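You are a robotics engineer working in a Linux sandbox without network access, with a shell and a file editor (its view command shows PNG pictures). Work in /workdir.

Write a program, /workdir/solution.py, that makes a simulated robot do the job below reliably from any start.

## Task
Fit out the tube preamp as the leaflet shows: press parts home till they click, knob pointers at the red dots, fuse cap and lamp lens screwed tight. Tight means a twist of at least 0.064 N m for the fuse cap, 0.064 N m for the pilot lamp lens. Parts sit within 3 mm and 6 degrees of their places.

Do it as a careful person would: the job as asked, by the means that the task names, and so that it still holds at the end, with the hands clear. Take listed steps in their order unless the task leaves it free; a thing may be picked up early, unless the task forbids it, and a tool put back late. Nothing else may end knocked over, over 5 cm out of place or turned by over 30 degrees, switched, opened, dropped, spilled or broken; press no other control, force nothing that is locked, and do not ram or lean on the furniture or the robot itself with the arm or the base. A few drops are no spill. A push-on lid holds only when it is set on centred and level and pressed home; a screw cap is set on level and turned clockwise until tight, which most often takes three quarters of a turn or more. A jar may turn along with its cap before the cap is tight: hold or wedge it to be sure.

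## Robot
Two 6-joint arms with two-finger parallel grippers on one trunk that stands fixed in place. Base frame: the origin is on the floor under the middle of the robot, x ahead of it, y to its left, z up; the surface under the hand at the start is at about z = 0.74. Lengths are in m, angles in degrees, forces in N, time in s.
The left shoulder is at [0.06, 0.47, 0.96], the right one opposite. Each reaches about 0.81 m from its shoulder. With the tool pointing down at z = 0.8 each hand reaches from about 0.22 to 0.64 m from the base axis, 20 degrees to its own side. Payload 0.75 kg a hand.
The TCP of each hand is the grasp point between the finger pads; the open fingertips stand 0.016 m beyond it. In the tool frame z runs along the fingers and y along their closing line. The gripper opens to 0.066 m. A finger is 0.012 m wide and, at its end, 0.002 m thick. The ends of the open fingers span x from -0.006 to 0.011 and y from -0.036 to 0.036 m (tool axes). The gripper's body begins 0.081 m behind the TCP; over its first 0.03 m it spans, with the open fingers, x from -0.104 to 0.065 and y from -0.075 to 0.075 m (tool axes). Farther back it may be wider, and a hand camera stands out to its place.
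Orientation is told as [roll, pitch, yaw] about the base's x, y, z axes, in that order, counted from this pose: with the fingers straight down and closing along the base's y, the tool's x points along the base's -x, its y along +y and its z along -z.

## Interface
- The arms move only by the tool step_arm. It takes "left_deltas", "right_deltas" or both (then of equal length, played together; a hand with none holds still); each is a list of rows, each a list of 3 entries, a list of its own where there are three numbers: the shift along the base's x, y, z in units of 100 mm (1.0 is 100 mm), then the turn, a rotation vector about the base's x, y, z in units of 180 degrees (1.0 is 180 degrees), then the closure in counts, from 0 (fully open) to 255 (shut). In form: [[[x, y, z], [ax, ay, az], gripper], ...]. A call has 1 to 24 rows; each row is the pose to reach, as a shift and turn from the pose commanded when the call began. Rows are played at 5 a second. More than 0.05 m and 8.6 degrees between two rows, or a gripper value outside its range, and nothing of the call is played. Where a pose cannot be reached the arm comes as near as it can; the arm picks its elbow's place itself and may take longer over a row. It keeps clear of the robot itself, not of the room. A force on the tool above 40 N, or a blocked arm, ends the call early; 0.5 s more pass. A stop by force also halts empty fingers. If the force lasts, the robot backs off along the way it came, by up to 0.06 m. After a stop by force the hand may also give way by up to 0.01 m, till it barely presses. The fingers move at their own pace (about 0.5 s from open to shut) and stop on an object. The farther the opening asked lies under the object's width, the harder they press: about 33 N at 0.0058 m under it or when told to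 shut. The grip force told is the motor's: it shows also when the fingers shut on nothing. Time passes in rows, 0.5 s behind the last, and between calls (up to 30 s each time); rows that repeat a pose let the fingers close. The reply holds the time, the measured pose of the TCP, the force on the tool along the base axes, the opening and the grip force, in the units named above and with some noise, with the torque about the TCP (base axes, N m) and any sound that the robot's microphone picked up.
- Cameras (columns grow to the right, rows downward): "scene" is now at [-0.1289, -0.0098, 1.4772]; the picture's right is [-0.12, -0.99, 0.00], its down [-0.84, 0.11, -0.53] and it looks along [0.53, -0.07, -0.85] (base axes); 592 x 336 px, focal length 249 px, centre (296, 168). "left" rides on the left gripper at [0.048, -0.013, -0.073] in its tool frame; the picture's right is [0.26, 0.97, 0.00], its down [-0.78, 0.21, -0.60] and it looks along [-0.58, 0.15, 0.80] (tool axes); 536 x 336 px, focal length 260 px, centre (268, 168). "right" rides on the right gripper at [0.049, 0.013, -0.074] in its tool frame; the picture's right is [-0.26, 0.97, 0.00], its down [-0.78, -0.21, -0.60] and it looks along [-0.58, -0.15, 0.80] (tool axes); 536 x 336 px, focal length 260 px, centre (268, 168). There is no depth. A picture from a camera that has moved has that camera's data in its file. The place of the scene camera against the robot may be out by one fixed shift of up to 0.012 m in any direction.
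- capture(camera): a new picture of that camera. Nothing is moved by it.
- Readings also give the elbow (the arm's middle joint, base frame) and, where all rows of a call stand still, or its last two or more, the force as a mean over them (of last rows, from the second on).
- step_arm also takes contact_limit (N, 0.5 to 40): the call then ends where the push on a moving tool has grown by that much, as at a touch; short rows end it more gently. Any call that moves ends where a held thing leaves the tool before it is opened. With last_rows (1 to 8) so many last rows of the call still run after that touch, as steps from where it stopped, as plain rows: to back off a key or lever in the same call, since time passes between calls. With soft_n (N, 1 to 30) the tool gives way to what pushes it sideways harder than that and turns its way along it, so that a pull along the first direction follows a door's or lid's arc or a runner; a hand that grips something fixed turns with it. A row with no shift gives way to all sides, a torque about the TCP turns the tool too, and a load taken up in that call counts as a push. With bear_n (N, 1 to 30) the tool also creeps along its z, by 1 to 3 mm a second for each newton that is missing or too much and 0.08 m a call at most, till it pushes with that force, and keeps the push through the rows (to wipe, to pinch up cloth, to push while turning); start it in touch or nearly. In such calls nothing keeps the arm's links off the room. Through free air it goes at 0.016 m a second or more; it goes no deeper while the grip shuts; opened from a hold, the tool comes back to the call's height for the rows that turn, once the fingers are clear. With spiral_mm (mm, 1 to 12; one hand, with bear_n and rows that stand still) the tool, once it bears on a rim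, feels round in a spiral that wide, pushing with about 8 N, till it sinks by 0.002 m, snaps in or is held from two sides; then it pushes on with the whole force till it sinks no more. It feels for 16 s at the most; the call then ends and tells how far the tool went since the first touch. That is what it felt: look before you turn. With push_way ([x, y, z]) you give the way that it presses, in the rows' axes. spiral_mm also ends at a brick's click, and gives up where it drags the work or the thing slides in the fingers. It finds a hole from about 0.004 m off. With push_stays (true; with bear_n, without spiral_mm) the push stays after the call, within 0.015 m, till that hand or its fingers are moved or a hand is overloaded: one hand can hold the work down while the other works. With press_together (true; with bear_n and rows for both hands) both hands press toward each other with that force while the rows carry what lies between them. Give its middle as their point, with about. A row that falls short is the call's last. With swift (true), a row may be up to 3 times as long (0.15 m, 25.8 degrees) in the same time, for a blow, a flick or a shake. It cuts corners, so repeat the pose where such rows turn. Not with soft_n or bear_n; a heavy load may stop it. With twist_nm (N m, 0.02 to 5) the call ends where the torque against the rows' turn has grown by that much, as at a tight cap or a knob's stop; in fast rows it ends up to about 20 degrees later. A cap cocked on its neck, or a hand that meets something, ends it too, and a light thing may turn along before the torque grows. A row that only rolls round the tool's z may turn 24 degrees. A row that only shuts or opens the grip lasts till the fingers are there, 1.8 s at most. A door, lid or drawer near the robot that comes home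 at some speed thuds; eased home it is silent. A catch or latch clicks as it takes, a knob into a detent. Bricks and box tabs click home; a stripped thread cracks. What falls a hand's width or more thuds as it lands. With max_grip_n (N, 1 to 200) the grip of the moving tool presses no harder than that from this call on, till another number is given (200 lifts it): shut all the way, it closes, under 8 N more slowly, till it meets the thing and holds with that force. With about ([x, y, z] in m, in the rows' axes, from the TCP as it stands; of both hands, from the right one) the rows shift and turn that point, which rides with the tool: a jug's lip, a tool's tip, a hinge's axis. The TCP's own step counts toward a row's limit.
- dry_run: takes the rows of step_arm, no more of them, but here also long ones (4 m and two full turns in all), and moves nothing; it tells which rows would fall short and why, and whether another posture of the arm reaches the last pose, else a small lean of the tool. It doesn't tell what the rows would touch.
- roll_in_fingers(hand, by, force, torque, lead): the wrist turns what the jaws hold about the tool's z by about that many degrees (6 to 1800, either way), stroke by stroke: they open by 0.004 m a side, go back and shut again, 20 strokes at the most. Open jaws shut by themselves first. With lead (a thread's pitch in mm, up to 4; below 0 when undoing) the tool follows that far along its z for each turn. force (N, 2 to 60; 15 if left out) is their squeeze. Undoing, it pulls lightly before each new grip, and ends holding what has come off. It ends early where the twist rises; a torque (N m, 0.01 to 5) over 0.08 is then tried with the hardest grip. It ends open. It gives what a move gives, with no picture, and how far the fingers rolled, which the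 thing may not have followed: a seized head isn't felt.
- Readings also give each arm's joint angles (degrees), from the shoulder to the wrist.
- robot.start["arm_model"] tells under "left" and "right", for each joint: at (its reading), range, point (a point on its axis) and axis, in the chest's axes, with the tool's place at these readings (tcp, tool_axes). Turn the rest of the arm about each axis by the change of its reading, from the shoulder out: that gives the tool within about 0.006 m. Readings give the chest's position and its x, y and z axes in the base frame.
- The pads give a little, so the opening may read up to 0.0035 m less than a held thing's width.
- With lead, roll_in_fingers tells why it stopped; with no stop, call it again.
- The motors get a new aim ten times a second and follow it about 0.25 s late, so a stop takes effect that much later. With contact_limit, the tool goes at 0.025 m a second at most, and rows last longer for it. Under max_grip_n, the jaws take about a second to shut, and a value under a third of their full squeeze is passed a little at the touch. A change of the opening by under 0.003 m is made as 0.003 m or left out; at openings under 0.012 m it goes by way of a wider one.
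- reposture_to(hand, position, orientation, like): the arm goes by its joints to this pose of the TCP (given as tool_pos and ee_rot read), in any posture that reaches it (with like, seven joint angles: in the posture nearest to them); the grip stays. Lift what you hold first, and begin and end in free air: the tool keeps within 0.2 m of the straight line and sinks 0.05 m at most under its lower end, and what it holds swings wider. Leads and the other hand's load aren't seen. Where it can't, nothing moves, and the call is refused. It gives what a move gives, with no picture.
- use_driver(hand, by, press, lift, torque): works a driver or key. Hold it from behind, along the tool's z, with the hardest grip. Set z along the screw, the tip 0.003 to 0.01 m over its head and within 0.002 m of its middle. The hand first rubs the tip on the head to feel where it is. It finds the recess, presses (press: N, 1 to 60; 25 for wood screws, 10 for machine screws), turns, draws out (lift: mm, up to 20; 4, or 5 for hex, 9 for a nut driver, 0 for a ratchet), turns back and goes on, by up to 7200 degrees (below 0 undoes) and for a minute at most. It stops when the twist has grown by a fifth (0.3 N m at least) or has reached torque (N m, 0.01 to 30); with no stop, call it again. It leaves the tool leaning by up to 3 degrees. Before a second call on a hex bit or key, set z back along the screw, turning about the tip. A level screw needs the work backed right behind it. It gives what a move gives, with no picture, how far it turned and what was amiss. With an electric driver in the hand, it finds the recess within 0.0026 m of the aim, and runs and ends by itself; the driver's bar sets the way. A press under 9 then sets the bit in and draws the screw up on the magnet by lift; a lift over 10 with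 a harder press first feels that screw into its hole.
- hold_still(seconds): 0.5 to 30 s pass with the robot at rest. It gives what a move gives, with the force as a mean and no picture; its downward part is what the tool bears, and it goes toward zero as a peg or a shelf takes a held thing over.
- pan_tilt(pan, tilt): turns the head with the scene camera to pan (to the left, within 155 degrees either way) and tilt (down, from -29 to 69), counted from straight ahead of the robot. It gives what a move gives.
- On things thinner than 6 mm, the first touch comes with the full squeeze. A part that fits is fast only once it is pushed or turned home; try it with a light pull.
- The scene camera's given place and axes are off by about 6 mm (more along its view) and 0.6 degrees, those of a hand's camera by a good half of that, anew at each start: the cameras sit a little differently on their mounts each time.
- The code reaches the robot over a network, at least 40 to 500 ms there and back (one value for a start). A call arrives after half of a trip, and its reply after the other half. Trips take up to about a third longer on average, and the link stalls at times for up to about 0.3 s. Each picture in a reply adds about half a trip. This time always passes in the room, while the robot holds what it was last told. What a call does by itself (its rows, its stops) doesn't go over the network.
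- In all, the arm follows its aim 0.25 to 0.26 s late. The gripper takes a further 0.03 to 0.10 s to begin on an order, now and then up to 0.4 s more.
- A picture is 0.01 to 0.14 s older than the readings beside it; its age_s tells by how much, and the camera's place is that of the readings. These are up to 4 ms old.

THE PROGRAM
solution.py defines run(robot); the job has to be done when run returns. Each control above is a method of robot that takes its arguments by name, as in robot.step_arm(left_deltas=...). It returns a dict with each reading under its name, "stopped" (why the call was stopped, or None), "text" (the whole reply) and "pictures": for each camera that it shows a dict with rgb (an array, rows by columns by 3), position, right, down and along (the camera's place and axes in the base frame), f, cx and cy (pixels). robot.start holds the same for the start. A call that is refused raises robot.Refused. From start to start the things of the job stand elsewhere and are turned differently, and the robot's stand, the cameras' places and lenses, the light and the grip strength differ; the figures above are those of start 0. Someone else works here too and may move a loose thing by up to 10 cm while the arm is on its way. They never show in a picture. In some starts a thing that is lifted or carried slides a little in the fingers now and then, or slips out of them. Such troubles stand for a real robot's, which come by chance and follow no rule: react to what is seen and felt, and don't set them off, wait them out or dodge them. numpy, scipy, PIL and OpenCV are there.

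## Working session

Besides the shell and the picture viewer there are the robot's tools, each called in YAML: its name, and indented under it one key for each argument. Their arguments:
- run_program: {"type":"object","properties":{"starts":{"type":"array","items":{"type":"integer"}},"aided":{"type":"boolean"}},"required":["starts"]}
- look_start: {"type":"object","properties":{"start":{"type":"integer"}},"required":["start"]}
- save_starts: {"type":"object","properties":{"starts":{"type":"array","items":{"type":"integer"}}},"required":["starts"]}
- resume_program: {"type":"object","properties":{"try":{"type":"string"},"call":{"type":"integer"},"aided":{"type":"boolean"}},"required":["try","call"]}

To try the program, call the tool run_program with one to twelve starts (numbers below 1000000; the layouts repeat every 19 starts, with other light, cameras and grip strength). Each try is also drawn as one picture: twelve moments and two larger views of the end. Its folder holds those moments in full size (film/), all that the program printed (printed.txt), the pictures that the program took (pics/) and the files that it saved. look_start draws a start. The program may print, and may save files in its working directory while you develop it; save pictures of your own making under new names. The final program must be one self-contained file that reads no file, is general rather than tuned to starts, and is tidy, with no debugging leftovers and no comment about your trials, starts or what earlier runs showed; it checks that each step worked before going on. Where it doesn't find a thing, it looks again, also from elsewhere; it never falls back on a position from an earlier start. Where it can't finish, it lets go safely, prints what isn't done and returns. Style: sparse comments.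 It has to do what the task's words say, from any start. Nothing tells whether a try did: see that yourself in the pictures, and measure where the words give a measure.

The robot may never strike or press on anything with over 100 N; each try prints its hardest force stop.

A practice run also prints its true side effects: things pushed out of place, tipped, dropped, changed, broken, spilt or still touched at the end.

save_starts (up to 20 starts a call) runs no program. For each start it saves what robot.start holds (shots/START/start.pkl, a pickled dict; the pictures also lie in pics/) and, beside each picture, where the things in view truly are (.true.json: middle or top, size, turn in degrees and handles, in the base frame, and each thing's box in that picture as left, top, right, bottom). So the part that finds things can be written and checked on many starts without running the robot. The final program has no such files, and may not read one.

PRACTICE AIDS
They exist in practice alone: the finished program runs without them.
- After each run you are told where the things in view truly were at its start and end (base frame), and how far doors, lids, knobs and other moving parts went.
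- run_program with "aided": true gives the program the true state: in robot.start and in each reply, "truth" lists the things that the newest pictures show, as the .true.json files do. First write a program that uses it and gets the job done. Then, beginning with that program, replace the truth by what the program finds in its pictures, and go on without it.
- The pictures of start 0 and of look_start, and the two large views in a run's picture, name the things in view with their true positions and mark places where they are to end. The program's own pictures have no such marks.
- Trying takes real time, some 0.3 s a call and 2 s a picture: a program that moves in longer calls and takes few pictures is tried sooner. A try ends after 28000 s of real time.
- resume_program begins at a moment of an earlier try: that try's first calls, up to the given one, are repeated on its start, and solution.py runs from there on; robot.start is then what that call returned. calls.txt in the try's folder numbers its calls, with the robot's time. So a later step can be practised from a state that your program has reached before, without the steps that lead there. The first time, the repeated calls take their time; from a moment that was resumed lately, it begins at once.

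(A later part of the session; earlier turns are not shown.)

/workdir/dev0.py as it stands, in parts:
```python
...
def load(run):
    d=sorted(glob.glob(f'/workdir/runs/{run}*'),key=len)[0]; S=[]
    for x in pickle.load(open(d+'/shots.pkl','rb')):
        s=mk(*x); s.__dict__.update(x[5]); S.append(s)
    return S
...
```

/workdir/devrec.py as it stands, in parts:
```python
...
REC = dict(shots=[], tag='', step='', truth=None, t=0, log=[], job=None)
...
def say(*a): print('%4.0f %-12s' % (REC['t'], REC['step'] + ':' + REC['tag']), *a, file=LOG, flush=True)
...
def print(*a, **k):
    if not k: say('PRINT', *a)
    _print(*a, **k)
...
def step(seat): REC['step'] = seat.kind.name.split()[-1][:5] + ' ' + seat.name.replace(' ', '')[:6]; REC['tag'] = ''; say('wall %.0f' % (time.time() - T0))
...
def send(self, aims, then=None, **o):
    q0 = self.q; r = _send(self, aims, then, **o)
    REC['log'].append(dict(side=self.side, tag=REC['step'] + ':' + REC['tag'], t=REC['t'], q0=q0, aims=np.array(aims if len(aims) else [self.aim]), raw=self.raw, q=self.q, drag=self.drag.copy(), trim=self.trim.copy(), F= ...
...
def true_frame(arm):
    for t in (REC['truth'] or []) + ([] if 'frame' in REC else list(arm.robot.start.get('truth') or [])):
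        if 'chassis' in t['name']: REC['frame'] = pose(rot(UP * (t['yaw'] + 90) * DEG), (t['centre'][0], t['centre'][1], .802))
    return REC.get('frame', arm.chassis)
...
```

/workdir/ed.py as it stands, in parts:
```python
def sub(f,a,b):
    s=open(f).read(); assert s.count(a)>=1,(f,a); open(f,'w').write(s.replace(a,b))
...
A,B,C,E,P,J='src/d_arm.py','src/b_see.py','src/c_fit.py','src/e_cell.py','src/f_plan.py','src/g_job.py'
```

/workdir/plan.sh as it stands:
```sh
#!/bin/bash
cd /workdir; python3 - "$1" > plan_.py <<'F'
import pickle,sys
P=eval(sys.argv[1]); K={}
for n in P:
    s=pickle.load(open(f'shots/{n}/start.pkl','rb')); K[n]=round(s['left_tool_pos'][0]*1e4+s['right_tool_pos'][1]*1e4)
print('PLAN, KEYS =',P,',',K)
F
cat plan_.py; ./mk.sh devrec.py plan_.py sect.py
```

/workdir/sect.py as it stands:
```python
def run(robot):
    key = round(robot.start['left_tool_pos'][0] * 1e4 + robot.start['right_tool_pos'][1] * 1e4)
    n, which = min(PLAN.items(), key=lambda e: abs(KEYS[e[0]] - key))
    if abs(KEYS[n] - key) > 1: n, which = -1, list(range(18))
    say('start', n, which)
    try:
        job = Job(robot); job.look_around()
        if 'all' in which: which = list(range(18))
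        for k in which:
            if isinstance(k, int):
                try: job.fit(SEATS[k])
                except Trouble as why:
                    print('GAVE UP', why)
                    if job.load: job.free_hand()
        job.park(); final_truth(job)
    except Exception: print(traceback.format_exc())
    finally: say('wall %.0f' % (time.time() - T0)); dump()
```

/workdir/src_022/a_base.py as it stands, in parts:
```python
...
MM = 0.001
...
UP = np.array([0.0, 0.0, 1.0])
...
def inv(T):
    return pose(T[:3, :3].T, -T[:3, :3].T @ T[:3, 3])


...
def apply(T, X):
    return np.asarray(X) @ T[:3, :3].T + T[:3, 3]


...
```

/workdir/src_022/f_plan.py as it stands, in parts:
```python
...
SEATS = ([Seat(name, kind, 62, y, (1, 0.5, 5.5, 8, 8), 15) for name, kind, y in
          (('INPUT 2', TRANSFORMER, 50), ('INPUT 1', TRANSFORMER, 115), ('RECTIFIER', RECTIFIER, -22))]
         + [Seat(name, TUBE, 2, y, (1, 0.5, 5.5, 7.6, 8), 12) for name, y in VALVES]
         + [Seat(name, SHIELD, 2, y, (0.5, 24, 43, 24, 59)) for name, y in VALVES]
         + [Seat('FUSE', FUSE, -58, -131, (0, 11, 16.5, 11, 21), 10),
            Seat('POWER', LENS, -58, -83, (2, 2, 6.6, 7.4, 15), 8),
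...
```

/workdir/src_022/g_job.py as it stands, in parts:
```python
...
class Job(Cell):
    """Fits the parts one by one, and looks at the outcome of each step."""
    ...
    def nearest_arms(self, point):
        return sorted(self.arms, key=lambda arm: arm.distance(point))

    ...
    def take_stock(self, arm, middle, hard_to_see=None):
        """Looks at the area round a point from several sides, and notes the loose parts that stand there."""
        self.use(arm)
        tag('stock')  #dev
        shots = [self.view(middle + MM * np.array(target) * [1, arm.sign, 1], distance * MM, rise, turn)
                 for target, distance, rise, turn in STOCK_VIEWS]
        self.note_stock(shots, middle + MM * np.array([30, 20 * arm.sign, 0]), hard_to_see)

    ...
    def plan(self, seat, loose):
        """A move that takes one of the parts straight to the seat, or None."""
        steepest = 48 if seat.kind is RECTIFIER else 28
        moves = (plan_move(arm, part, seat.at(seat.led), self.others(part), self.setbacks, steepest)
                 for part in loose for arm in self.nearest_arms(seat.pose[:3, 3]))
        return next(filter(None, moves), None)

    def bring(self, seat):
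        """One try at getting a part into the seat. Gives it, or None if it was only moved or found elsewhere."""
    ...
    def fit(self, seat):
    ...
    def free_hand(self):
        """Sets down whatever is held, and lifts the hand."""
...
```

View /workdir/v/a.png

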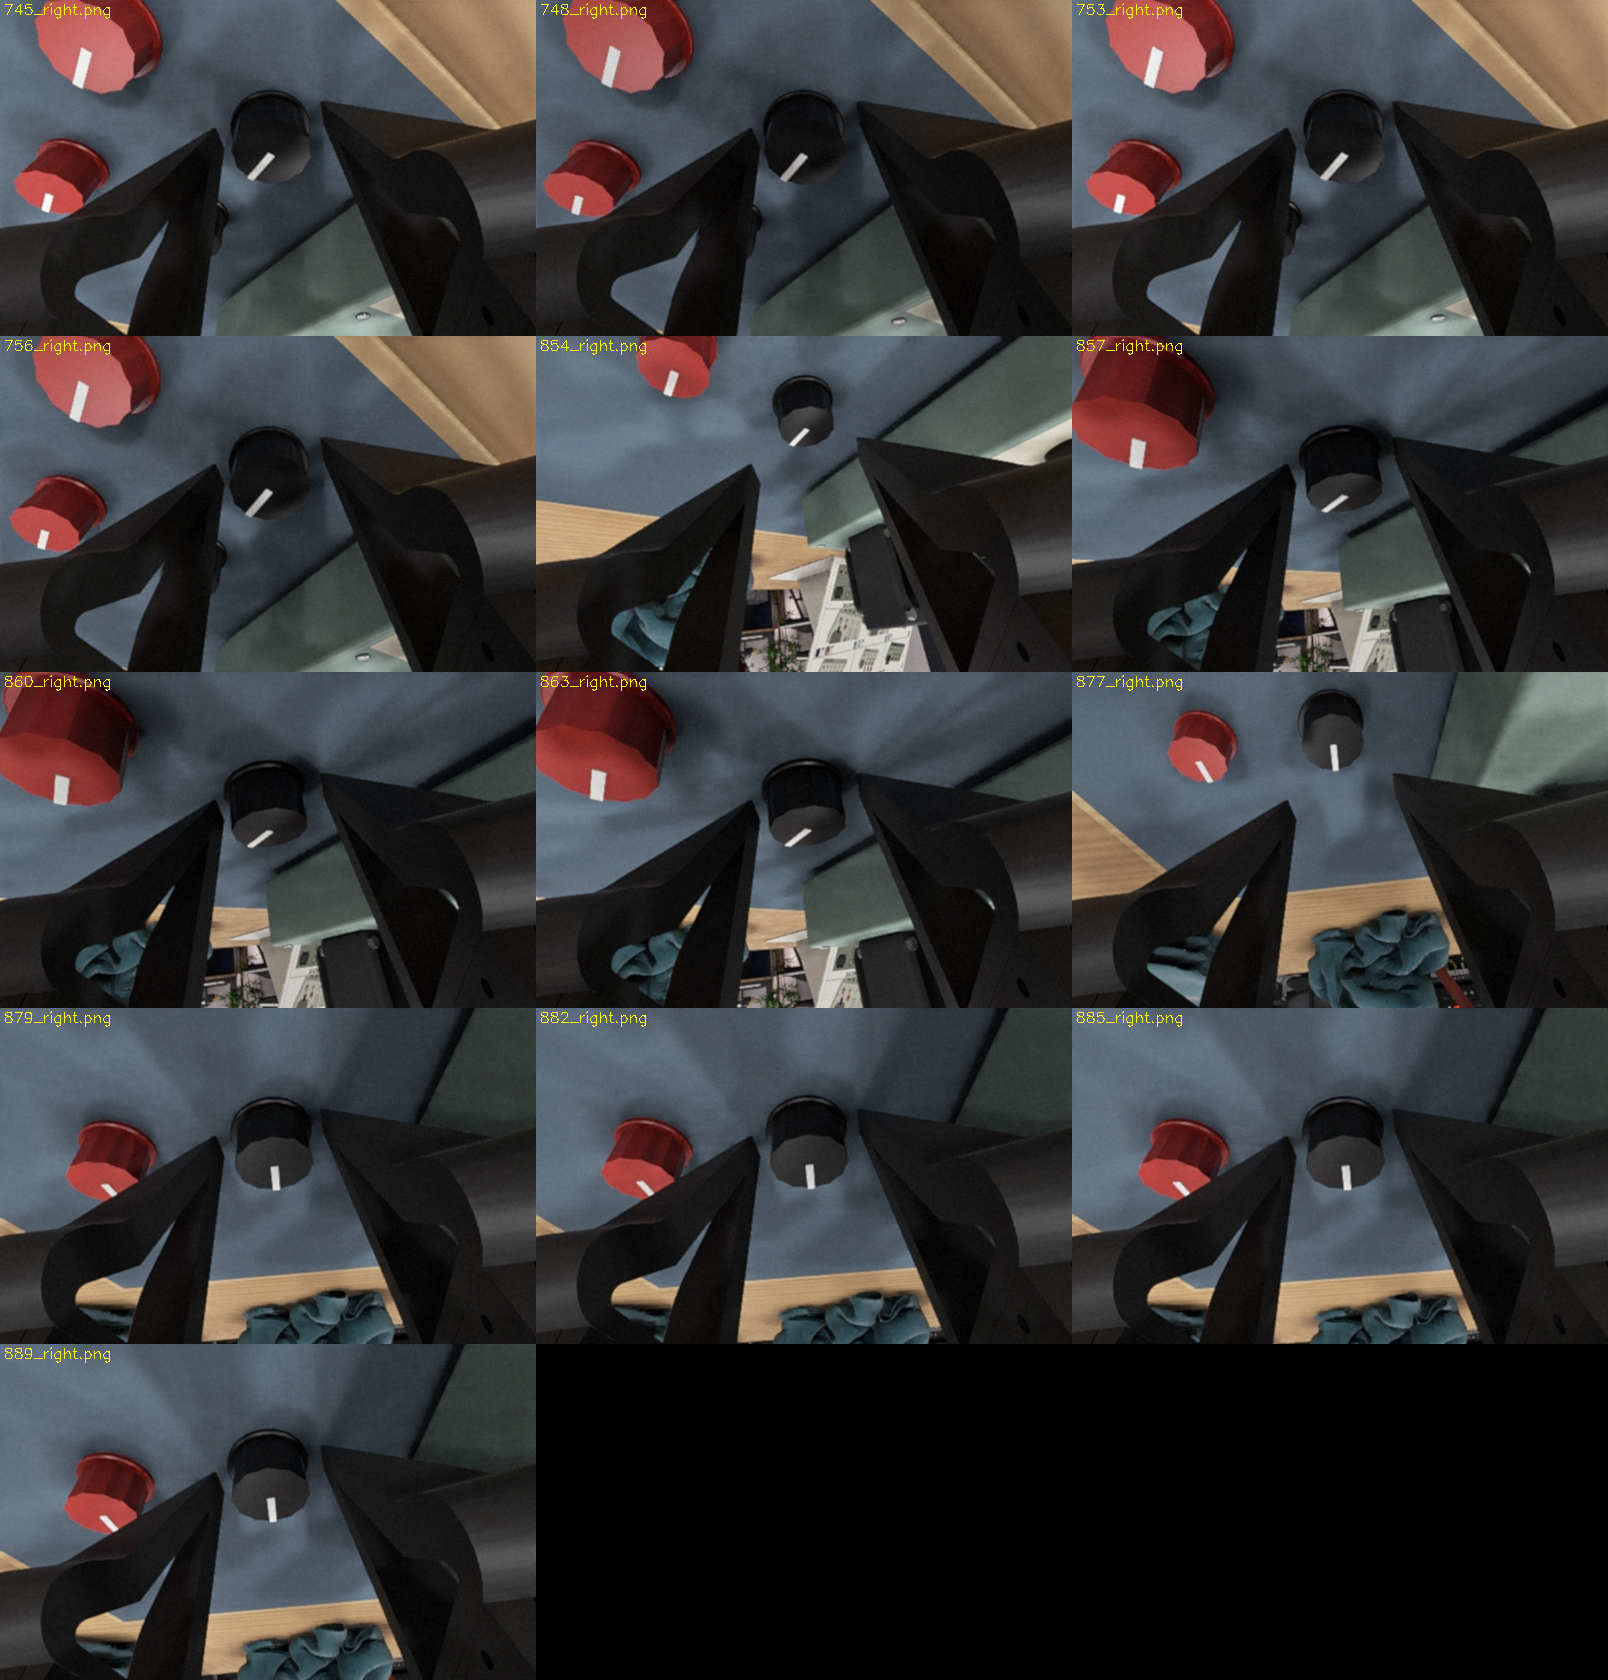

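```bash
cd /workdir; ls shots | tr '\n' ' '; grep -n '#dev' src/g_job.py | cut -c1-220; cat dev0.py; cat ed.py; cat tf.py | head -40
```

```text
0 1 10 11 12 13 14 15 16 17 18 2 3 4 5 6 7 8 9 103:        tag('stock')  #dev
131:                say('replaced', weakest.pose[:3, 3] / MM)  #dev
135:            say('found %.2f' % score, kind.name, T[:3, 3] / MM)  #dev
171:        say('locate %.2f' % merit, (T - part.pose)[:3, 3] / MM, 'yaw %.0f' % yaw_of(T), truth_of(self, kind, T))  #dev
184:        say('load %.2f %.2f' % REC['fit'], 'moved', unscrew(held @ inv(pose(None, -PAD) @ self.held))[[0, 2, 4]] / [MM, MM, DEG], 'tilt %.0f' % tilt_of(part.pose), 'yaw %.0f' % yaw_of(part.pose), 'bias', (self.tool -
202:            say('inspect %.2f' % scores.max(), (part.pose - seat.pose)[:3, 3] / MM, 'yaw %.1f' % yaw_of(part.pose), truth_of(self, kind, part.pose))  #dev
214:        say('move' if move.goal[2, 3] > RACK else 'relay', describe((grasp, move.put)))  #dev
220:        tag('pre')  #dev
225:        tag('at')  #dev
232:            say('grasp error', error / MM)  #dev
238:        tag('shut')  #dev
247:        tag('lift')  #dev
256:        say('width %.1f' % (arm.width / MM))  #dev
268:        tag('high')  #dev
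273:        tag('down')  #dev
275:        say('lowered', (self.foot - goal[:3, 3]) / MM, 'tilt %.1f' % tilt_of(self.tool @ self.held), 'F', self.arm.force)  #dev
330:                say('nudged', (self.foot - seat.pose[:3, 3]) / MM, 'F', arm.force)  #dev
336:                say('entered', (self.foot - seat.pose[:3, 3]) / MM, 'F', arm.force)  #dev
340:            tag('high')  #dev
349:            say('push', force, self.tool[:3, 3] / MM, self.arm.force)  #dev
362:        tag('press')  #dev
363:        say('goal', describe([goal]))  #dev
368:        say('touch', (apply(self.tool, tips) - top) / MM, arm.force)  #dev
370:        say('pressed', (apply(self.tool, tips) - top) / MM, arm.force)  #dev
373:        tag('after')  #dev
378:        tag('point')  #dev
385:                say('off %.1f' % off)  #dev
404:        tag('screw')  #dev
405:        say('heading %.0f tilt %d' % (heading, tilt))  #dev
414:            say('start', error / MM, (apply(self.tool, PAD) - apply(start, PAD)) / MM)  #dev
423:            say('stroke %.0f' % (100 * twists[-1]), 'F', arm.force, 'w %.1f' % (arm.width / MM))  #dev
455:        say('DONE')  #dev
486:        tag('after')  #dev
493:            step(seat)  #dev
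import pickle,sys,json,glob,os
_f=sorted(glob.glob('/workdir/src/[a-y]_*.py'))
exec(compile(''.join(open(f).read() for f in _f),'all','exec'))
from mont import mont
from scipy.optimize import least_squares
np.set_printoptions(precision=2,suppress=True,linewidth=200)
def crop(sh,X,half,size=300,gamma=1,flip=True):
    """upright crop around point X; returns image and mapping"""
    c=sh.project(np.array(X,float)); u=sh.project(np.array(X)+UP*.002)-c
    d=norm(np.array(X)-sh.camera[:3,3]); k=size/2/(half*sh.focal/d)
    a=np.arctan2(u[0],-u[1]) if flip and norm(u)>.3 else 0
    A=k*np.array([[np.cos(a),np.sin(a)],[-np.sin(a),np.cos(a)]]); M=np.c_[A,size/2-A@c]
    im=cv2.warpAffine((255*(sh.rgb/255)**gamma)[...,::-1],M,(size,size),flags=cv2.INTER_CUBIC).clip(0,255).astype(np.uint8)
    return np.ascontiguousarray(im),lambda uv: uv@A.T+M[:,2]
def dots(im,uv,col=(0,0,255),r=1):
    for p in uv.reshape(-1,2):
        if np.abs(p).max()<5000: cv2.circle(im,(int(p[0]*16),int(p[1]*16)),int(r*16),col,-1,cv2.LINE_AA,4)
def fit_rim(shots,x,y,z,r,halves='nf',reach=(3,2,1.5,1.2),minel=.35,fix=()):
    v=np.array([x,y,z,r],float)
    for R in reach:
        O=[]
        for sh in shots:
            if unit(sh.camera[:3,3]-v[:3]*MM)[2]<minel: continue
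            own,uv,n=[a[0] for a in Shape([],[(0,v[3],halves)]).drawn(sh,pose(None,v[:3]*MM)[None])]
            s,g=nearest_edges(sh,uv,n,R); ok=g>10
            if ok.sum()>=3: O.append((sh,own[ok]/v[3],(uv+s[:,None,None]*n)[ok],n[ok]))
        v0=v.copy()
        f=lambda v: np.concatenate([((sh.project(o*v[3]+v[:3]*MM)-uv)*n).sum(-1).mean(1) for sh,o,uv,n in O]+[(v-v0)*[100*(i in fix) for i in range(4)]])
        s=least_squares(f,v,loss='cauchy',f_scale=.25); v=s.x
    return v,len(O),np.median(np.abs(s.fun)).round(2)
def mk(rgb,f,c,cam,free,*a):
    s=Shot(dict(rgb=rgb,f=f,cx=c[0]+.5,cy=c[1]+.5),cam); s.free=np.float32(free); return s
def load(run):
    d=sorted(glob.glob(f'/workdir/runs/{run}*'),key=len)[0]; S=[]
    for x in pickle.load(open(d+'/shots.pkl','rb')):
        s=mk(*x); s.__dict__.update(x[5]); S.append(s)
    return S
def bgr(s,mask=False): return np.ascontiguousarray((s.rgb+(mask*60*(1-s.free[...,None])*[0,0,1]))[...,::-1].clip(0,255)).astype(np.uint8)
def load2(run,pick=lambda i:True):
    d=sorted(glob.glob(f'/workdir/runs/{run}*'),key=len)[0]; S=[]
    P=sorted(glob.glob(d+'/pics/*.png'),key=lambda p:int(os.path.basename(p).split('_')[0]))[3:]
    P=[p for p in P if 'scene' not in p]
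    f=open(d+'/meta.pkl','rb'); A=[]
    try:
        while 1:
            x=pickle.load(f); A+=x if isinstance(x,list) else [x]
    except Exception: pass
    for k,(x,p) in enumerate(zip(A,P)):
        x[5]['k']=k
        if pick(x[5]):
            s=mk(cv2.imread(p)[...,::-1],x[1],x[2],x[3],np.unpackbits(x[4]).reshape(336,-1)); s.__dict__.update(x[5]); S.append(s)
    return S
def remask(s):
    s.free[:]=1; mount=inv(s.tool)@s.model
    for side in (-1,1) if s.width>15*MM else ():
        c=(FINGER.reshape(-1,3)+[0,s.width/2,0])*[1,side,1]
        cv2.fillConvexPoly(s.free,cv2.convexHull(np.int32(s.project(c,mount))),0.)
def true_of(s,kind,T):
    W=s.__dict__.get('true',s.chassis); p=apply(T,UP*kind.height/2); best=None
    for t in s.truth or []:
        c=apply(inv(W),t['centre'])
        if kind.name.split()[-1][:4] in t['name'].replace('rectifier tube','rectifier') and ('shield' in t['name'])==(kind is SHIELD) and norm(c-p)<.025 and (best is None or norm(c-p)<norm(best[0]-p)): best=(c,t['tilt'],t['yaw'])
    return best
def unpack(d):
    s=Shot.__new__(Shot); s.__dict__.update(d); s.rgb=np.float32(s.rgb); s.free=np.ones(s.rgb.shape[:2],np.float32); s.blurs={}; s.camera=s.model.copy(); remask(s); return s
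KIND={k.name:k for k in KINDS}
def runs(n): return sorted((os.path.basename(r) for r in glob.glob(f'/workdir/runs/{n}_*')),key=lambda r:int(r.split('start')[1]))
def load3(run,pick=lambda i:True):
    """shots with the camera corrected as the job did"""
    B=pickle.load(open(f'/workdir/runs/{run}/bias.pkl','rb')); S=load2(run+'/'[:0],pick)
    for s in S:
        s.bias=B.get(s.k,np.eye(4)); s.camera=s.bias@s.model; s.hand=s.bias@s.tool
    return S
def sub(f,a,b):
    s=open(f).read(); assert s.count(a)>=1,(f,a); open(f,'w').write(s.replace(a,b))
def between(f,a,b,new):
    s=open(f).read(); i=s.index(a); j=s.index(b,i); open(f,'w').write(s[:i]+new+s[j:])
A,B,C,E,P,J='src/d_arm.py','src/b_see.py','src/c_fit.py','src/e_cell.py','src/f_plan.py','src/g_job.py'
import fake,sys,numpy as np,os
from sf import PL
os.makedirs('/tmp/tf',exist_ok=True); src=open('solution.py').read(); os.chdir('/tmp/tf')
G={}; exec(compile(src,'solution.py','exec'),G); pose=G['pose']
NM=dict(zip('xfmr rect tube shield fuse cap lens gain level'.split(),G['KINDS']))
CH=eval(sys.argv[1]) if len(sys.argv)>1 else (.535,.05)
def survey(s):
    for a in s.arms:
        a.chassis=s.rough=pose(None,(*CH,.802)); a.reset(s.rest_pose(a))
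    s.parts=[G['Part'](NM[n],pose(None,np.array(p)/1000),1) for n in NM for p in PL[n]]
J=G['Job']; J.survey=survey; G['dump']=lambda:0; J.note_stock=lambda *a:0
J.look=lambda s:None; J.locate=lambda s,p,span,e=():0; G['Imprint']=lambda *a:None; G['PLAN']={2:list(range(18))}; G['KEYS']={2:0}
def see(s,t=0): s.load.pose=s.tool@s.held; return s.load.pose
J.see_load=see
def insp(s,p,seat): p.pose=seat.pose; return np.eye(4)
J.inspect=insp
def bear(a,f): a.line(G['raised'](a.tool,-.011)); a.astray=True
def push(a,f,p): a.heard+='snap'; return False
G['Arm'].bear=bear; G['Arm'].push=push
sh=J.shut
def shut(s,p,f):
    r.least=p.kind.width; return sh(s,p,f)
J.shut=shut
r=fake.make(G,2); n=[0]; r.least=.02
st=r.step_arm
def step_arm(**k):
    o=st(**k)
    for x in('left','right'): o[x+'_torque']=np.array([0,0,.2])
    return o
r.step_arm=step_arm
G['run'](r); print(r.t,r.n)
g=fake.gaps(G,r); print('gap',g.min())
```

save_starts:
  starts: [47]

```text
shots/47: start.pkl, pics/000_scene.true.json, pics/000_right.true.json, pics/000_left.true.json
```

```bash
cd /workdir; python3 - <<'F'
from ed import *
sub('sect.py',"""                    if job.load: job.free_hand()
""","""                    if job.load: job.free_hand()
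            else:
                what, j, REC['drop'] = k
                if what == 'fit':
                    try: job.fit(SEATS[j])
                    except Trouble as why:
                        print('GAVE UP', why)
                        if job.load: job.free_hand()
                    continue
                step(SEATS[j])
                try:
                    for _ in range(3):
                        if 'drop' in REC: job.bring(SEATS[j])
                except Trouble as why:
                    say('why', why)
                    try:
                        job.free_hand()
                        if job.lost is not None: job.take_stock(job.nearest_arms(job.lost)[0], job.lost * [1, 1, 0])
                    except Trouble as why: say('why2', why)
                    job.lost = None; tell_truth(job)
                REC.pop('drop', None)
""")
open('devrec.py','a').write('''
_travel = Job.travel
def travel(self, goal):
    if self.load and 'drop' in REC:
        frac = REC.pop('drop'); arm = self.arm; f = arm.follow
        def follow(path, *a, **k):
            f(path[:max(1, int(frac * len(path)))]); say('DROP at', self.foot / MM); arm.send([], self.load.kind.width + .012); arm.send([], 0); return False
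        arm.follow = follow
        try: return _travel(self, goal)
        finally: del arm.follow
    return _travel(self, goal)
Job.travel = travel
def tell_truth(job):
    W = true_frame(job.arm)
    for t in REC['truth'] or []:
        if t.get('tilt', 0) > 8: say('TRUE', t['name'], apply(inv(W), t['centre']) / MM, 'tilt', t['tilt'], 'yaw', t['yaw'])
''')
F
python3 - <<'F'
import numpy as np,subprocess
rng=np.random.default_rng(1); P={47:[0,1,14,16]}
for n in (1,3,5,7,9,11,13):
    P[n]=[('data',k,round(float(rng.uniform(.15,.6)),2)) for k in (3,0,2,7,11,12,13,16,17)]
print(P); subprocess.run(['/workdir/plan.sh',repr(P)])
F
python3 -c "
import json;print(json.load(open('/workdir/shots/47/pics/000_scene.true.json')))" | cut -c1-1500
```

```text
PLAN, KEYS = {47: [0, 1, 14, 16], 1: [('data', 3, 0.38), ('data', 0, 0.58), ('data', 2, 0.21), ('data', 7, 0.58), ('data', 11, 0.29), ('data', 12, 0.34), ('data', 13, 0.52), ('data', 16, 0.33), ('data', 17, 0.4)], 3: [('data', 3, 0.16), ('data', 0, 0.49), ('data', 2, 0.39), ('data', 7, 0.3), ('data', 11, 0.5), ('data', 12, 0.29), ('data', 13, 0.35), ('data', 16, 0.21), ('data', 17, 0.33)], 5: [('data', 3, 0.24), ('data', 0, 0.27), ('data', 2, 0.49), ('data', 7, 0.28), ('data', 11, 0.37), ('data', 12, 0.59), ('data', 13, 0.58), ('data', 16, 0.48), ('data', 17, 0.39)], 7: [('data', 3, 0.27), ('data', 0, 0.22), ('data', 2, 0.59), ('data', 7, 0.38), ('data', 11, 0.2), ('data', 12, 0.43), ('data', 13, 0.5), ('data', 16, 0.43), ('data', 17, 0.56)], 9: [('data', 3, 0.17), ('data', 0, 0.39), ('data', 2, 0.36), ('data', 7, 0.18), ('data', 11, 0.44), ('data', 12, 0.53), ('data', 13, 0.42), ('data', 16, 0.27), ('data', 17, 0.53)], 11: [('data', 3, 0.38), ('data', 0, 0.38), ('data', 2, 0.49), ('data', 7, 0.22), ('data', 11, 0.52), ('data',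 12, 0.46), ('data', 13, 0.5), ('data', 16, 0.24), ('data', 17, 0.51)], 13: [('data', 3, 0.24), ('data', 0, 0.19), ('data', 2, 0.53), ('data', 7, 0.54), ('data', 11, 0.54), ('data', 12, 0.36), ('data', 13, 0.27), ('data', 16, 0.15), ('data', 17, 0.44)]} , {47: 3125, 1: 3222, 3: 2880, 5: 3649, 7: -3871, 9: 2711, 11: 2475, 13: -2436}
1748 solution.py
{47: [0, 1, 14, 16], 1: [('data', 3, 0.38), ('data', 0, 0.58), ('data', 2, 0.21), ('data', 7, 0.58), ('data', 11, 0.29), ('data', 12, 0.34), ('data', 13, 0.52), ('data', 16, 0.33), ('data', 17, 0.4)], 3: [('data', 3, 0.16), ('data', 0, 0.49), ('data', 2, 0.39), ('data', 7, 0.3), ('data', 11, 0.5), ('data', 12, 0.29), ('data', 13, 0.35), ('data', 16, 0.21), ('data', 17, 0.33)], 5: [('data', 3, 0.24), ('data', 0, 0.27), ('data', 2, 0.49), ('data', 7, 0.28), ('data', 11, 0.37), ('data', 12, 0.59), ('data', 13, 0.58), ('data', 16, 0.48), ('data', 17, 0.39)], 7: [('data', 3, 0.27), ('data', 0, 0.22), ('data', 2, 0.59), ('data', 7, 0.38), ('data', 11, 0.2), ('data', 12, 0.43), ('data', 13, 0.5), ('data', 16, 0.43), ('data', 17, 0.56)], 9: [('data', 3, 0.17), ('data', 0, 0.39), ('data', 2, 0.36), ('data', 7, 0.18), ('data', 11, 0.44), ('data', 12, 0.53), ('data', 13, 0.42), ('data', 16, 0.27), ('data', 17, 0.53)], 11: [('data', 3, 0.38), ('data', 0, 0.38), ('data', 2, 0.49), ('data', 7, 0.22), ('data', 11, 0.52), ('data', 12, 0.46), ('data', 13, 0.5), ('data', 16, 0.24), ('data', 17, 0.51)], 13: [('data', 3, 0.24), ('data', 0, 0.19), ('data', 2, 0.53), ('data', 7, 0.54), ('data', 11, 0.54), ('data', 12, 0.36), ('data', 13, 0.27), ('data', 16, 0.15), ('data', 17, 0.44)]}
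{'time_s': 0.0, 'things': [{'name': 'preamp chassis', 'centre': [0.528, 0.061, 0.808], 'size': [0.32, 0.19, 0.112], 'yaw': -92.0, 'tilt': 0, 'foot_top_z': [0.752, 0.864], 'box': [198, 143, 296, 199]}, {'name': 'small vacuum tube', 'centre': [0.499, 0.363, 0.788], 'size': [0.021, 0.021, 0.058], 'yaw': -92.0, 'tilt': 0, 'foot_top_z': [0.759, 0.817], 'box': [154, 179, 164, 191]}, {'name': 'tube shield', 'centre': [0.67, -0.159, 0.783], 'size': [0.026, 0.025, 0.063], 'yaw': -92.0, 'tilt': 0, 'foot_top_z': [0.752, 0.815]}, {'name': 'small vacuum tube', 'centre': [0.496, 0.298, 0.788], 'size': [0.021, 0.021, 0.058], 'yaw': -92.0, 'tilt': 0, 'foot_top_z': [0.759, 0.817], 'box': [174, 177, 183, 189]}, {'name': 'tube shield', 'centre': [0.667, -0.219, 0.783], 'size': [0.026, 0.025, 0.063], 'yaw': -92.0, 'tilt': 0, 'foot_top_z': [0.752, 0.815], 'box': [313, 127, 320, 143]}, {'name': 'small vacuum tube', 'centre': [0.559, 0.36, 0.788], 'size': [0.021, 0.021, 0.058], 'yaw': -92.0, 'tilt': 0, 'foot_top_z': [0.759, 0.817], 'box': [158, 166, 168, 178]}, {'name': 'tube shield', 'centre': [0.608, -0.157, 0.783], 'size': [0.026, 0.025, 0.063], 'yaw': -92.0, 'tilt': 0, 'foot_top_z': [0.752, 0.815], 'box': [303, 141, 308, 155]}, {'name': 'small vacuum tube', 'centre': [0.556, 0.295, 0.788], 'size': [0.021, 0.021, 0.058], 'yaw': -92.0, 'tilt': 0, 'foot_top_z': [0.759, 0.817], 'box': [177, 164, 186, 176]}, {'name': 'tube shield', 'centre': [0.605, -0.217, 0.783], 'size': [0.026, 0.025, 0.063], 'ya
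```

run_program:
  starts: [47,1,3,5,7,9,11,13]
  aided: true

```text
start 47: the program ran to its end; ended at 263 s after 134 calls; force stops 0; side effects: none; picture: runs/024_start47/film.png
truly, at the start (base frame, m): preamp chassis middle [0.528, 0.061, 0.808], turned -92.0 degrees; small vacuum tube middle [0.499, 0.363, 0.788], turned -92.0 degrees; tube shield middle [0.67, -0.159, 0.783], turned -92.0 degrees; small vacuum tube middle [0.496, 0.298, 0.788], turned -92.0 degrees; tube shield middle [0.667, -0.219, 0.783], turned -92.0 degrees; small vacuum tube middle [0.559, 0.36, 0.788], turned -92.0 degrees; tube shield middle [0.608, -0.157, 0.783], turned -92.0 degrees; small vacuum tube middle [0.556, 0.295, 0.788], turned -92.0 degrees; tube shield middle [0.605, -0.217, 0.783], turned -92.0 degrees; input transformer middle [0.629, 0.363, 0.788], turned -92.0 degrees; input transformer middle [0.626, 0.288, 0.788], turned -92.0 degrees; large rectifier tube middle [0.691, 0.323, 0.8], turned -92.0 degrees; gain knob middle [0.535, -0.154, 0.761], turned -92.0 degrees; level knob middle [0.532, -0.214, 0.761], turned -92.0 degrees; gain knob middle [0.47, -0.152, 0.761], turned -92.0 degrees; level knob middle [0.468, -0.212, 0.761], turned -92.0 degrees
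truly, at the end (base frame, m): preamp chassis middle [0.528, 0.061, 0.808], turned -92.0 degrees; ceramic fuse middle [0.465, -0.272, 0.768], turned -92.0 degrees; small vacuum tube middle [0.499, 0.363, 0.788], turned -92.0 degrees; tube shield middle [0.67, -0.159, 0.783], turned -92.0 degrees; small vacuum tube middle [0.496, 0.298, 0.788], turned -92.0 degrees; tube shield middle [0.667, -0.219, 0.783], turned -92.0 degrees; small vacuum tube middle [0.559, 0.36, 0.788], turned -92.0 degrees; tube shield middle [0.608, -0.157, 0.783], turned -92.0 degrees; small vacuum tube middle [0.556, 0.295, 0.788], turned -92.0 degrees; tube shield middle [0.605, -0.217, 0.783], turned -92.0 degrees; input transformer middle [0.591, 0.109, 0.833], turned -92.0 degrees; input transformer middle [0.594, 0.174, 0.833], turned -92.0 degrees; large rectifier tube middle [0.69, 0.323, 0.8], turned -92.0 degrees; gain knob middle [0.466, 0.084, 0.814], turned -92.0 degrees; level knob middle [0.532, -0.214, 0.761], turned -92.0 degrees; gain knob middle [0.47, 0.192, 0.814], turned -92.0 degrees
end at 262 s

start 1: the program ran to its end; ended at 445 s after 231 calls; force stops 0; side effects: none; picture: runs/024_start1/film.png
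truly, at the start (base frame, m): preamp chassis middle [0.525, 0.053, 0.808], turned -90.0 degrees; small vacuum tube middle [0.487, 0.354, 0.788], turned -90.0 degrees; tube shield middle [0.674, -0.162, 0.783], turned -90.0 degrees; small vacuum tube middle [0.486, 0.289, 0.788], turned -90.0 degrees; tube shield middle [0.674, -0.222, 0.783], turned -90.0 degrees; small vacuum tube middle [0.547, 0.353, 0.788], turned -90.0 degrees; tube shield middle [0.612, -0.162, 0.783], turned -90.0 degrees; small vacuum tube middle [0.546, 0.288, 0.788], turned -90.0 degrees; tube shield middle [0.612, -0.222, 0.783], turned -90.0 degrees; input transformer middle [0.617, 0.358, 0.788], turned -90.0 degrees; input transformer middle [0.616, 0.283, 0.788], turned -90.0 degrees; large rectifier tube middle [0.679, 0.321, 0.8], turned -90.0 degrees; gain knob middle [0.539, -0.162, 0.761], turned -90.0 degrees; level knob middle [0.539, -0.222, 0.761], turned -90.0 degrees; gain knob middle [0.474, -0.161, 0.761], turned -90.0 degrees; level knob middle [0.474, -0.221, 0.761], turned -90.0 degrees
truly, at the end (base frame, m): preamp chassis middle [0.525, 0.053, 0.808], turned -90.0 degrees; ceramic fuse middle [0.467, -0.284, 0.775], turned -81.0 degrees; small vacuum tube middle [0.521, 0.291, 0.795], turned -93.0 degrees; tube shield middle [0.674, -0.162, 0.783], turned -90.0 degrees; small vacuum tube middle [0.486, 0.289, 0.788], turned -90.0 degrees; tube shield middle [0.674, -0.222, 0.783], turned -90.0 degrees; tube shield middle [0.612, -0.162, 0.783], turned -90.0 degrees; tube shield middle [0.368, -0.008, 0.771], turned -91.0 degrees; input transformer middle [0.609, 0.236, 0.793], turned -106.0 degrees; input transformer middle [0.616, 0.283, 0.788], turned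 -90.0 degrees; large rectifier tube middle [0.735, 0.325, 0.77], turned -85.0 degrees; gain knob middle [0.539, -0.162, 0.761], turned -90.0 degrees; level knob middle [0.539, -0.222, 0.761], turned -90.0 degrees; gain knob middle [0.476, -0.165, 0.761], turned -90.0 degrees; level knob middle [0.502, -0.158, 0.765], turned -82.0 degrees; fuse cap middle [0.52, -0.189, 0.764], turned -80.0 degrees
end at 444 s

start 3: the program ran to its end; ended at 471 s after 231 calls; force stops 0; side effects: none; picture: runs/024_start3/film.png
truly, at the start (base frame, m): preamp chassis middle [0.539, 0.056, 0.808], turned -88.0 degrees; small vacuum tube middle [0.489, 0.354, 0.788], turned -88.0 degrees; tube shield middle [0.697, -0.154, 0.783], turned -88.0 degrees; small vacuum tube middle [0.491, 0.289, 0.788], turned -88.0 degrees; tube shield middle [0.699, -0.214, 0.783], turned -88.0 degrees; small vacuum tube middle [0.549, 0.356, 0.788], turned -88.0 degrees; tube shield middle [0.635, -0.156, 0.783], turned -88.0 degrees; small vacuum tube middle [0.551, 0.291, 0.788], turned -88.0 degrees; tube shield middle [0.637, -0.216, 0.783], turned -88.0 degrees; input transformer middle [0.618, 0.364, 0.788], turned -88.0 degrees; input transformer middle [0.621, 0.289, 0.788], turned -88.0 degrees; large rectifier tube middle [0.683, 0.329, 0.8], turned -88.0 degrees; gain knob middle [0.562, -0.158, 0.761], turned -88.0 degrees; level knob middle [0.564, -0.218, 0.761], turned -88.0 degrees; gain knob middle [0.497, -0.161, 0.761], turned -88.0 degrees; level knob middle [0.499, -0.221, 0.761], turned -88.0 degrees
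truly, at the end (base frame, m): preamp chassis middle [0.539, 0.056, 0.808], turned -88.0 degrees; ceramic fuse middle [0.509, -0.183, 0.755], turned -65.0 degrees; tube shield middle [0.697, -0.154, 0.783], turned -88.0 degrees; small vacuum tube middle [0.491, 0.289, 0.788], turned -88.0 degrees; tube shield middle [0.699, -0.214, 0.783], turned -88.0 degrees; tube shield middle [0.635, -0.156, 0.783], turned -88.0 degrees; tube shield middle [0.561, -0.191, 0.765], turned -68.0 degrees; input transformer middle [0.662, 0.227, 0.77], turned -107.0 degrees; input transformer middle [0.621, 0.289, 0.788], turned -88.0 degrees; large rectifier tube middle [0.675, 0.263, 0.807], turned -88.0 degrees; gain knob middle [0.562, -0.158, 0.761], turned -88.0 degrees; level knob middle [0.564, -0.218, 0.761], turned -88.0 degrees; gain knob middle [0.495, -0.161, 0.761], turned -87.0 degrees; level knob middle [0.498, -0.222, 0.761], turned -88.0 degrees; fuse cap middle [0.562, -0.245, 0.764], turned -85.0 degrees; pilot lamp lens middle [0.637, -0.279, 0.762], turned -88.0 degrees
end at 471 s

start 5: the program ran to its end; ended at 458 s after 237 calls; force stops 0; side effects: none; picture: runs/024_start5/film.png
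truly, at the start (base frame, m): preamp chassis middle [0.529, 0.05, 0.808], turned -90.0 degrees; small vacuum tube middle [0.489, 0.35, 0.788], turned -90.0 degrees; tube shield middle [0.679, -0.165, 0.783], turned -90.0 degrees; small vacuum tube middle [0.489, 0.285, 0.788], turned -90.0 degrees; tube shield middle [0.679, -0.225, 0.783], turned -90.0 degrees; small vacuum tube middle [0.549, 0.35, 0.788], turned -90.0 degrees; tube shield middle [0.617, -0.165, 0.783], turned -90.0 degrees; small vacuum tube middle [0.549, 0.285, 0.788], turned -90.0 degrees; tube shield middle [0.617, -0.225, 0.783], turned -90.0 degrees; input transformer middle [0.619, 0.355, 0.788], turned -90.0 degrees; input transformer middle [0.619, 0.28, 0.788], turned -90.0 degrees; large rectifier tube middle [0.682, 0.318, 0.8], turned -90.0 degrees; gain knob middle [0.544, -0.165, 0.761], turned -90.0 degrees; level knob middle [0.544, -0.225, 0.761], turned -90.0 degrees; gain knob middle [0.479, -0.165, 0.761], turned -90.0 degrees; level knob middle [0.479, -0.225, 0.761], turned -90.0 degrees
truly, at the end (base frame, m): preamp chassis middle [0.529, 0.05, 0.808], turned -90.0 degrees; ceramic fuse middle [0.483, -0.273, 0.764], turned 46.0 degrees; small vacuum tube middle [0.445, 0.35, 0.77], turned -87.0 degrees; tube shield middle [0.679, -0.165, 0.783], turned -90.0 degrees; small vacuum tube middle [0.489, 0.285, 0.788], turned -90.0 degrees; tube shield middle [0.679, -0.225, 0.783], turned -90.0 degrees; tube shield middle [0.617, -0.165, 0.783], turned -90.0 degrees; small vacuum tube middle [0.549, 0.285, 0.788], turned -90.0 degrees; tube shield middle [0.582, -0.196, 0.783], turned -89.0 degrees; input transformer middle [0.658, 0.354, 0.784], turned -89.0 degrees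; input transformer middle [0.619, 0.28, 0.788], turned -90.0 degrees; large rectifier tube middle [0.658, 0.188, 0.793], turned -91.0 degrees; gain knob middle [0.544, -0.165, 0.761], turned -90.0 degrees; level knob middle [0.544, -0.225, 0.761], turned -90.0 degrees; gain knob middle [0.494, -0.045, 0.816], turned 135.0 degrees; level knob middle [0.452, -0.161, 0.765], turned 71.0 degrees
end at 457 s

start 7: the program ran to its end; ended at 430 s after 227 calls; force stops 0; side effects: none; picture: runs/024_start7/film.png
truly, at the start (base frame, m): preamp chassis middle [0.529, 0.05, 0.808], turned -90.0 degrees; small vacuum tube middle [0.489, 0.35, 0.788], turned -90.0 degrees; tube shield middle [0.679, -0.165, 0.783], turned -90.0 degrees; small vacuum tube middle [0.489, 0.285, 0.788], turned -90.0 degrees; tube shield middle [0.679, -0.225, 0.783], turned -90.0 degrees; small vacuum tube middle [0.549, 0.35, 0.788], turned -90.0 degrees; tube shield middle [0.617, -0.165, 0.783], turned -90.0 degrees; small vacuum tube middle [0.549, 0.285, 0.788], turned -90.0 degrees; tube shield middle [0.617, -0.225, 0.783], turned -90.0 degrees; input transformer middle [0.619, 0.355, 0.788], turned -90.0 degrees; input transformer middle [0.619, 0.28, 0.788], turned -90.0 degrees; large rectifier tube middle [0.682, 0.318, 0.8], turned -90.0 degrees; gain knob middle [0.544, -0.165, 0.761], turned -90.0 degrees; level knob middle [0.544, -0.225, 0.761], turned -90.0 degrees; gain knob middle [0.479, -0.165, 0.761], turned -90.0 degrees; level knob middle [0.479, -0.225, 0.761], turned -90.0 degrees
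truly, at the end (base frame, m): preamp chassis middle [0.529, 0.05, 0.808], turned -90.0 degrees; ceramic fuse middle [0.467, -0.29, 0.764], turned -57.0 degrees; tube shield middle [0.679, -0.165, 0.783], turned -90.0 degrees; small vacuum tube middle [0.489, 0.285, 0.788], turned -90.0 degrees; tube shield middle [0.679, -0.225, 0.783], turned -90.0 degrees; tube shield middle [0.617, -0.165, 0.783], turned -90.0 degrees; small vacuum tube middle [0.549, 0.285, 0.788], turned -90.0 degrees; tube shield middle [0.502, -0.142, 0.765], turned 52.0 degrees; input transformer middle [0.658, 0.355, 0.784], turned -90.0 degrees; input transformer middle [0.619, 0.28, 0.788], turned -90.0 degrees; large rectifier tube middle [0.668, 0.08, 0.768], turned 32.0 degrees; gain knob middle [0.544, -0.165, 0.761], turned -90.0 degrees; level knob middle [0.544, -0.225, 0.761], turned -90.0 degrees; gain knob middle [0.489, -0.104, 0.811], turned -88.0 degrees; level knob middle [0.505, -0.066, 0.815], turned -15.0 degrees; fuse cap middle [0.526, -0.193, 0.764], turned -79.0 degrees
end at 430 s

start 9: the program ran to its end; ended at 409 s after 226 calls; force stops 0; side effects: none; picture: runs/024_start9/film.png
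truly, at the start (base frame, m): preamp chassis middle [0.528, 0.061, 0.808], turned -92.0 degrees; small vacuum tube middle [0.499, 0.363, 0.788], turned -92.0 degrees; tube shield middle [0.67, -0.159, 0.783], turned -92.0 degrees; small vacuum tube middle [0.497, 0.298, 0.788], turned -92.0 degrees; tube shield middle [0.667, -0.219, 0.783], turned -92.0 degrees; small vacuum tube middle [0.559, 0.36, 0.788], turned -92.0 degrees; tube shield middle [0.608, -0.157, 0.783], turned -92.0 degrees; small vacuum tube middle [0.556, 0.295, 0.788], turned -92.0 degrees; tube shield middle [0.605, -0.217, 0.783], turned -92.0 degrees; input transformer middle [0.629, 0.363, 0.788], turned -92.0 degrees; input transformer middle [0.626, 0.288, 0.788], turned -92.0 degrees; large rectifier tube middle [0.691, 0.323, 0.8], turned -92.0 degrees; gain knob middle [0.535, -0.154, 0.761], turned -92.0 degrees; level knob middle [0.532, -0.214, 0.761], turned -92.0 degrees; gain knob middle [0.47, -0.152, 0.761], turned -92.0 degrees; level knob middle [0.467, -0.212, 0.761], turned -92.0 degrees
truly, at the end (base frame, m): preamp chassis middle [0.528, 0.061, 0.808], turned -92.0 degrees; ceramic fuse middle [0.472, -0.242, 0.768], turned -90.0 degrees; small vacuum tube middle [0.502, 0.336, 0.776], turned -174.0 degrees; tube shield middle [0.67, -0.159, 0.783], turned -92.0 degrees; small vacuum tube middle [0.508, 0.265, 0.776], turned 172.0 degrees; tube shield middle [0.667, -0.219, 0.783], turned -92.0 degrees; tube shield middle [0.608, -0.157, 0.783], turned -92.0 degrees; small vacuum tube middle [0.556, 0.295, 0.788], turned -92.0 degrees; tube shield middle [0.596, -0.221, 0.783], turned -92.0 degrees; input transformer middle [0.627, 0.33, 0.795], turned -93.0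 degrees; input transformer middle [0.626, 0.288, 0.788], turned -92.0 degrees; large rectifier tube middle [0.801, 0.172, 0.755], turned -22.0 degrees; gain knob middle [0.535, -0.154, 0.761], turned -92.0 degrees; level knob middle [0.532, -0.214, 0.761], turned -92.0 degrees; gain knob middle [0.472, -0.155, 0.761], turned -92.0 degrees; level knob middle [0.441, -0.204, 0.761], turned -101.0 degrees
end at 408 s

start 11: the program ran to its end; ended at 439 s after 223 calls; force stops 0; side effects: none; picture: runs/024_start11/film.png
truly, at the start (base frame, m): preamp chassis middle [0.529, 0.05, 0.808], turned -90.0 degrees; small vacuum tube middle [0.489, 0.35, 0.788], turned -90.0 degrees; tube shield middle [0.679, -0.165, 0.783], turned -90.0 degrees; small vacuum tube middle [0.489, 0.285, 0.788], turned -90.0 degrees; tube shield middle [0.679, -0.225, 0.783], turned -90.0 degrees; small vacuum tube middle [0.549, 0.35, 0.788], turned -90.0 degrees; tube shield middle [0.617, -0.165, 0.783], turned -90.0 degrees; small vacuum tube middle [0.549, 0.285, 0.788], turned -90.0 degrees; tube shield middle [0.617, -0.225, 0.783], turned -90.0 degrees; input transformer middle [0.619, 0.355, 0.788], turned -90.0 degrees; input transformer middle [0.619, 0.28, 0.788], turned -90.0 degrees; large rectifier tube middle [0.682, 0.318, 0.8], turned -90.0 degrees; gain knob middle [0.544, -0.165, 0.761], turned -90.0 degrees; level knob middle [0.544, -0.225, 0.761], turned -90.0 degrees; gain knob middle [0.479, -0.165, 0.761], turned -90.0 degrees; level knob middle [0.479, -0.225, 0.761], turned -90.0 degrees
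truly, at the end (base frame, m): preamp chassis middle [0.529, 0.05, 0.808], turned -90.0 degrees; ceramic fuse middle [0.513, -0.212, 0.755], turned 114.0 degrees; small vacuum tube middle [0.524, 0.288, 0.795], turned -92.0 degrees; tube shield middle [0.679, -0.165, 0.783], turned -90.0 degrees; small vacuum tube middle [0.489, 0.285, 0.788], turned -90.0 degrees; tube shield middle [0.679, -0.225, 0.783], turned -90.0 degrees; tube shield middle [0.617, -0.165, 0.783], turned -90.0 degrees; small vacuum tube middle [0.549, 0.285, 0.788], turned -90.0 degrees; tube shield middle [0.604, -0.231, 0.783], turned -90.0 degrees; input transformer middle [0.621, 0.323, 0.795], turned -90.0 degrees; input transformer middle [0.619, 0.28, 0.788], turned -90.0 degrees; large rectifier tube middle [0.659, 0.185, 0.793], turned -91.0 degrees; gain knob middle [0.544, -0.165, 0.761], turned -90.0 degrees; level knob middle [0.544, -0.225, 0.761], turned -90.0 degrees; gain knob middle [0.479, -0.164, 0.761], turned -88.0 degrees; level knob middle [0.497, -0.108, 0.811], turned -89.0 degrees
end at 439 s

start 13: the program ran to its end; ended at 518 s after 231 calls; force stops 0; side effects: none; picture: runs/024_start13/film.png
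truly, at the start (base frame, m): preamp chassis middle [0.529, 0.05, 0.808], turned -90.0 degrees; small vacuum tube middle [0.489, 0.35, 0.788], turned -90.0 degrees; tube shield middle [0.679, -0.165, 0.783], turned -90.0 degrees; small vacuum tube middle [0.489, 0.285, 0.788], turned -90.0 degrees; tube shield middle [0.679, -0.225, 0.783], turned -90.0 degrees; small vacuum tube middle [0.549, 0.35, 0.788], turned -90.0 degrees; tube shield middle [0.617, -0.165, 0.783], turned -90.0 degrees; small vacuum tube middle [0.549, 0.285, 0.788], turned -90.0 degrees; tube shield middle [0.617, -0.225, 0.783], turned -90.0 degrees; input transformer middle [0.619, 0.355, 0.788], turned -90.0 degrees; input transformer middle [0.619, 0.28, 0.788], turned -90.0 degrees; large rectifier tube middle [0.682, 0.318, 0.8], turned -90.0 degrees; gain knob middle [0.544, -0.165, 0.761], turned -90.0 degrees; level knob middle [0.544, -0.225, 0.761], turned -90.0 degrees; gain knob middle [0.479, -0.165, 0.761], turned -90.0 degrees; level knob middle [0.479, -0.225, 0.761], turned -90.0 degrees
truly, at the end (base frame, m): preamp chassis middle [0.529, 0.05, 0.808], turned -90.0 degrees; ceramic fuse middle [0.496, -0.181, 0.755], turned 102.0 degrees; small vacuum tube middle [0.488, 0.381, 0.776], turned 174.0 degrees; tube shield middle [0.679, -0.165, 0.783], turned -90.0 degrees; small vacuum tube middle [0.489, 0.285, 0.788], turned -90.0 degrees; tube shield middle [0.679, -0.225, 0.783], turned -90.0 degrees; small vacuum tube middle [0.549, 0.35, 0.788], turned -90.0 degrees; tube shield middle [0.617, -0.165, 0.783], turned -90.0 degrees; small vacuum tube middle [0.549, 0.285, 0.788], turned -90.0 degrees; tube shield middle [0.405, -0.028, 0.771], turned -91.0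 degrees; input transformer middle [0.656, 0.36, 0.784], turned -88.0 degrees; input transformer middle [0.619, 0.28, 0.788], turned -90.0 degrees; large rectifier tube middle [0.648, 0.155, 0.793], turned -91.0 degrees; gain knob middle [0.544, -0.165, 0.761], turned -90.0 degrees; level knob middle [0.502, -0.276, 0.761], turned -84.0 degrees; gain knob middle [0.48, -0.164, 0.761], turned -91.0 degrees
end at 517 s
```

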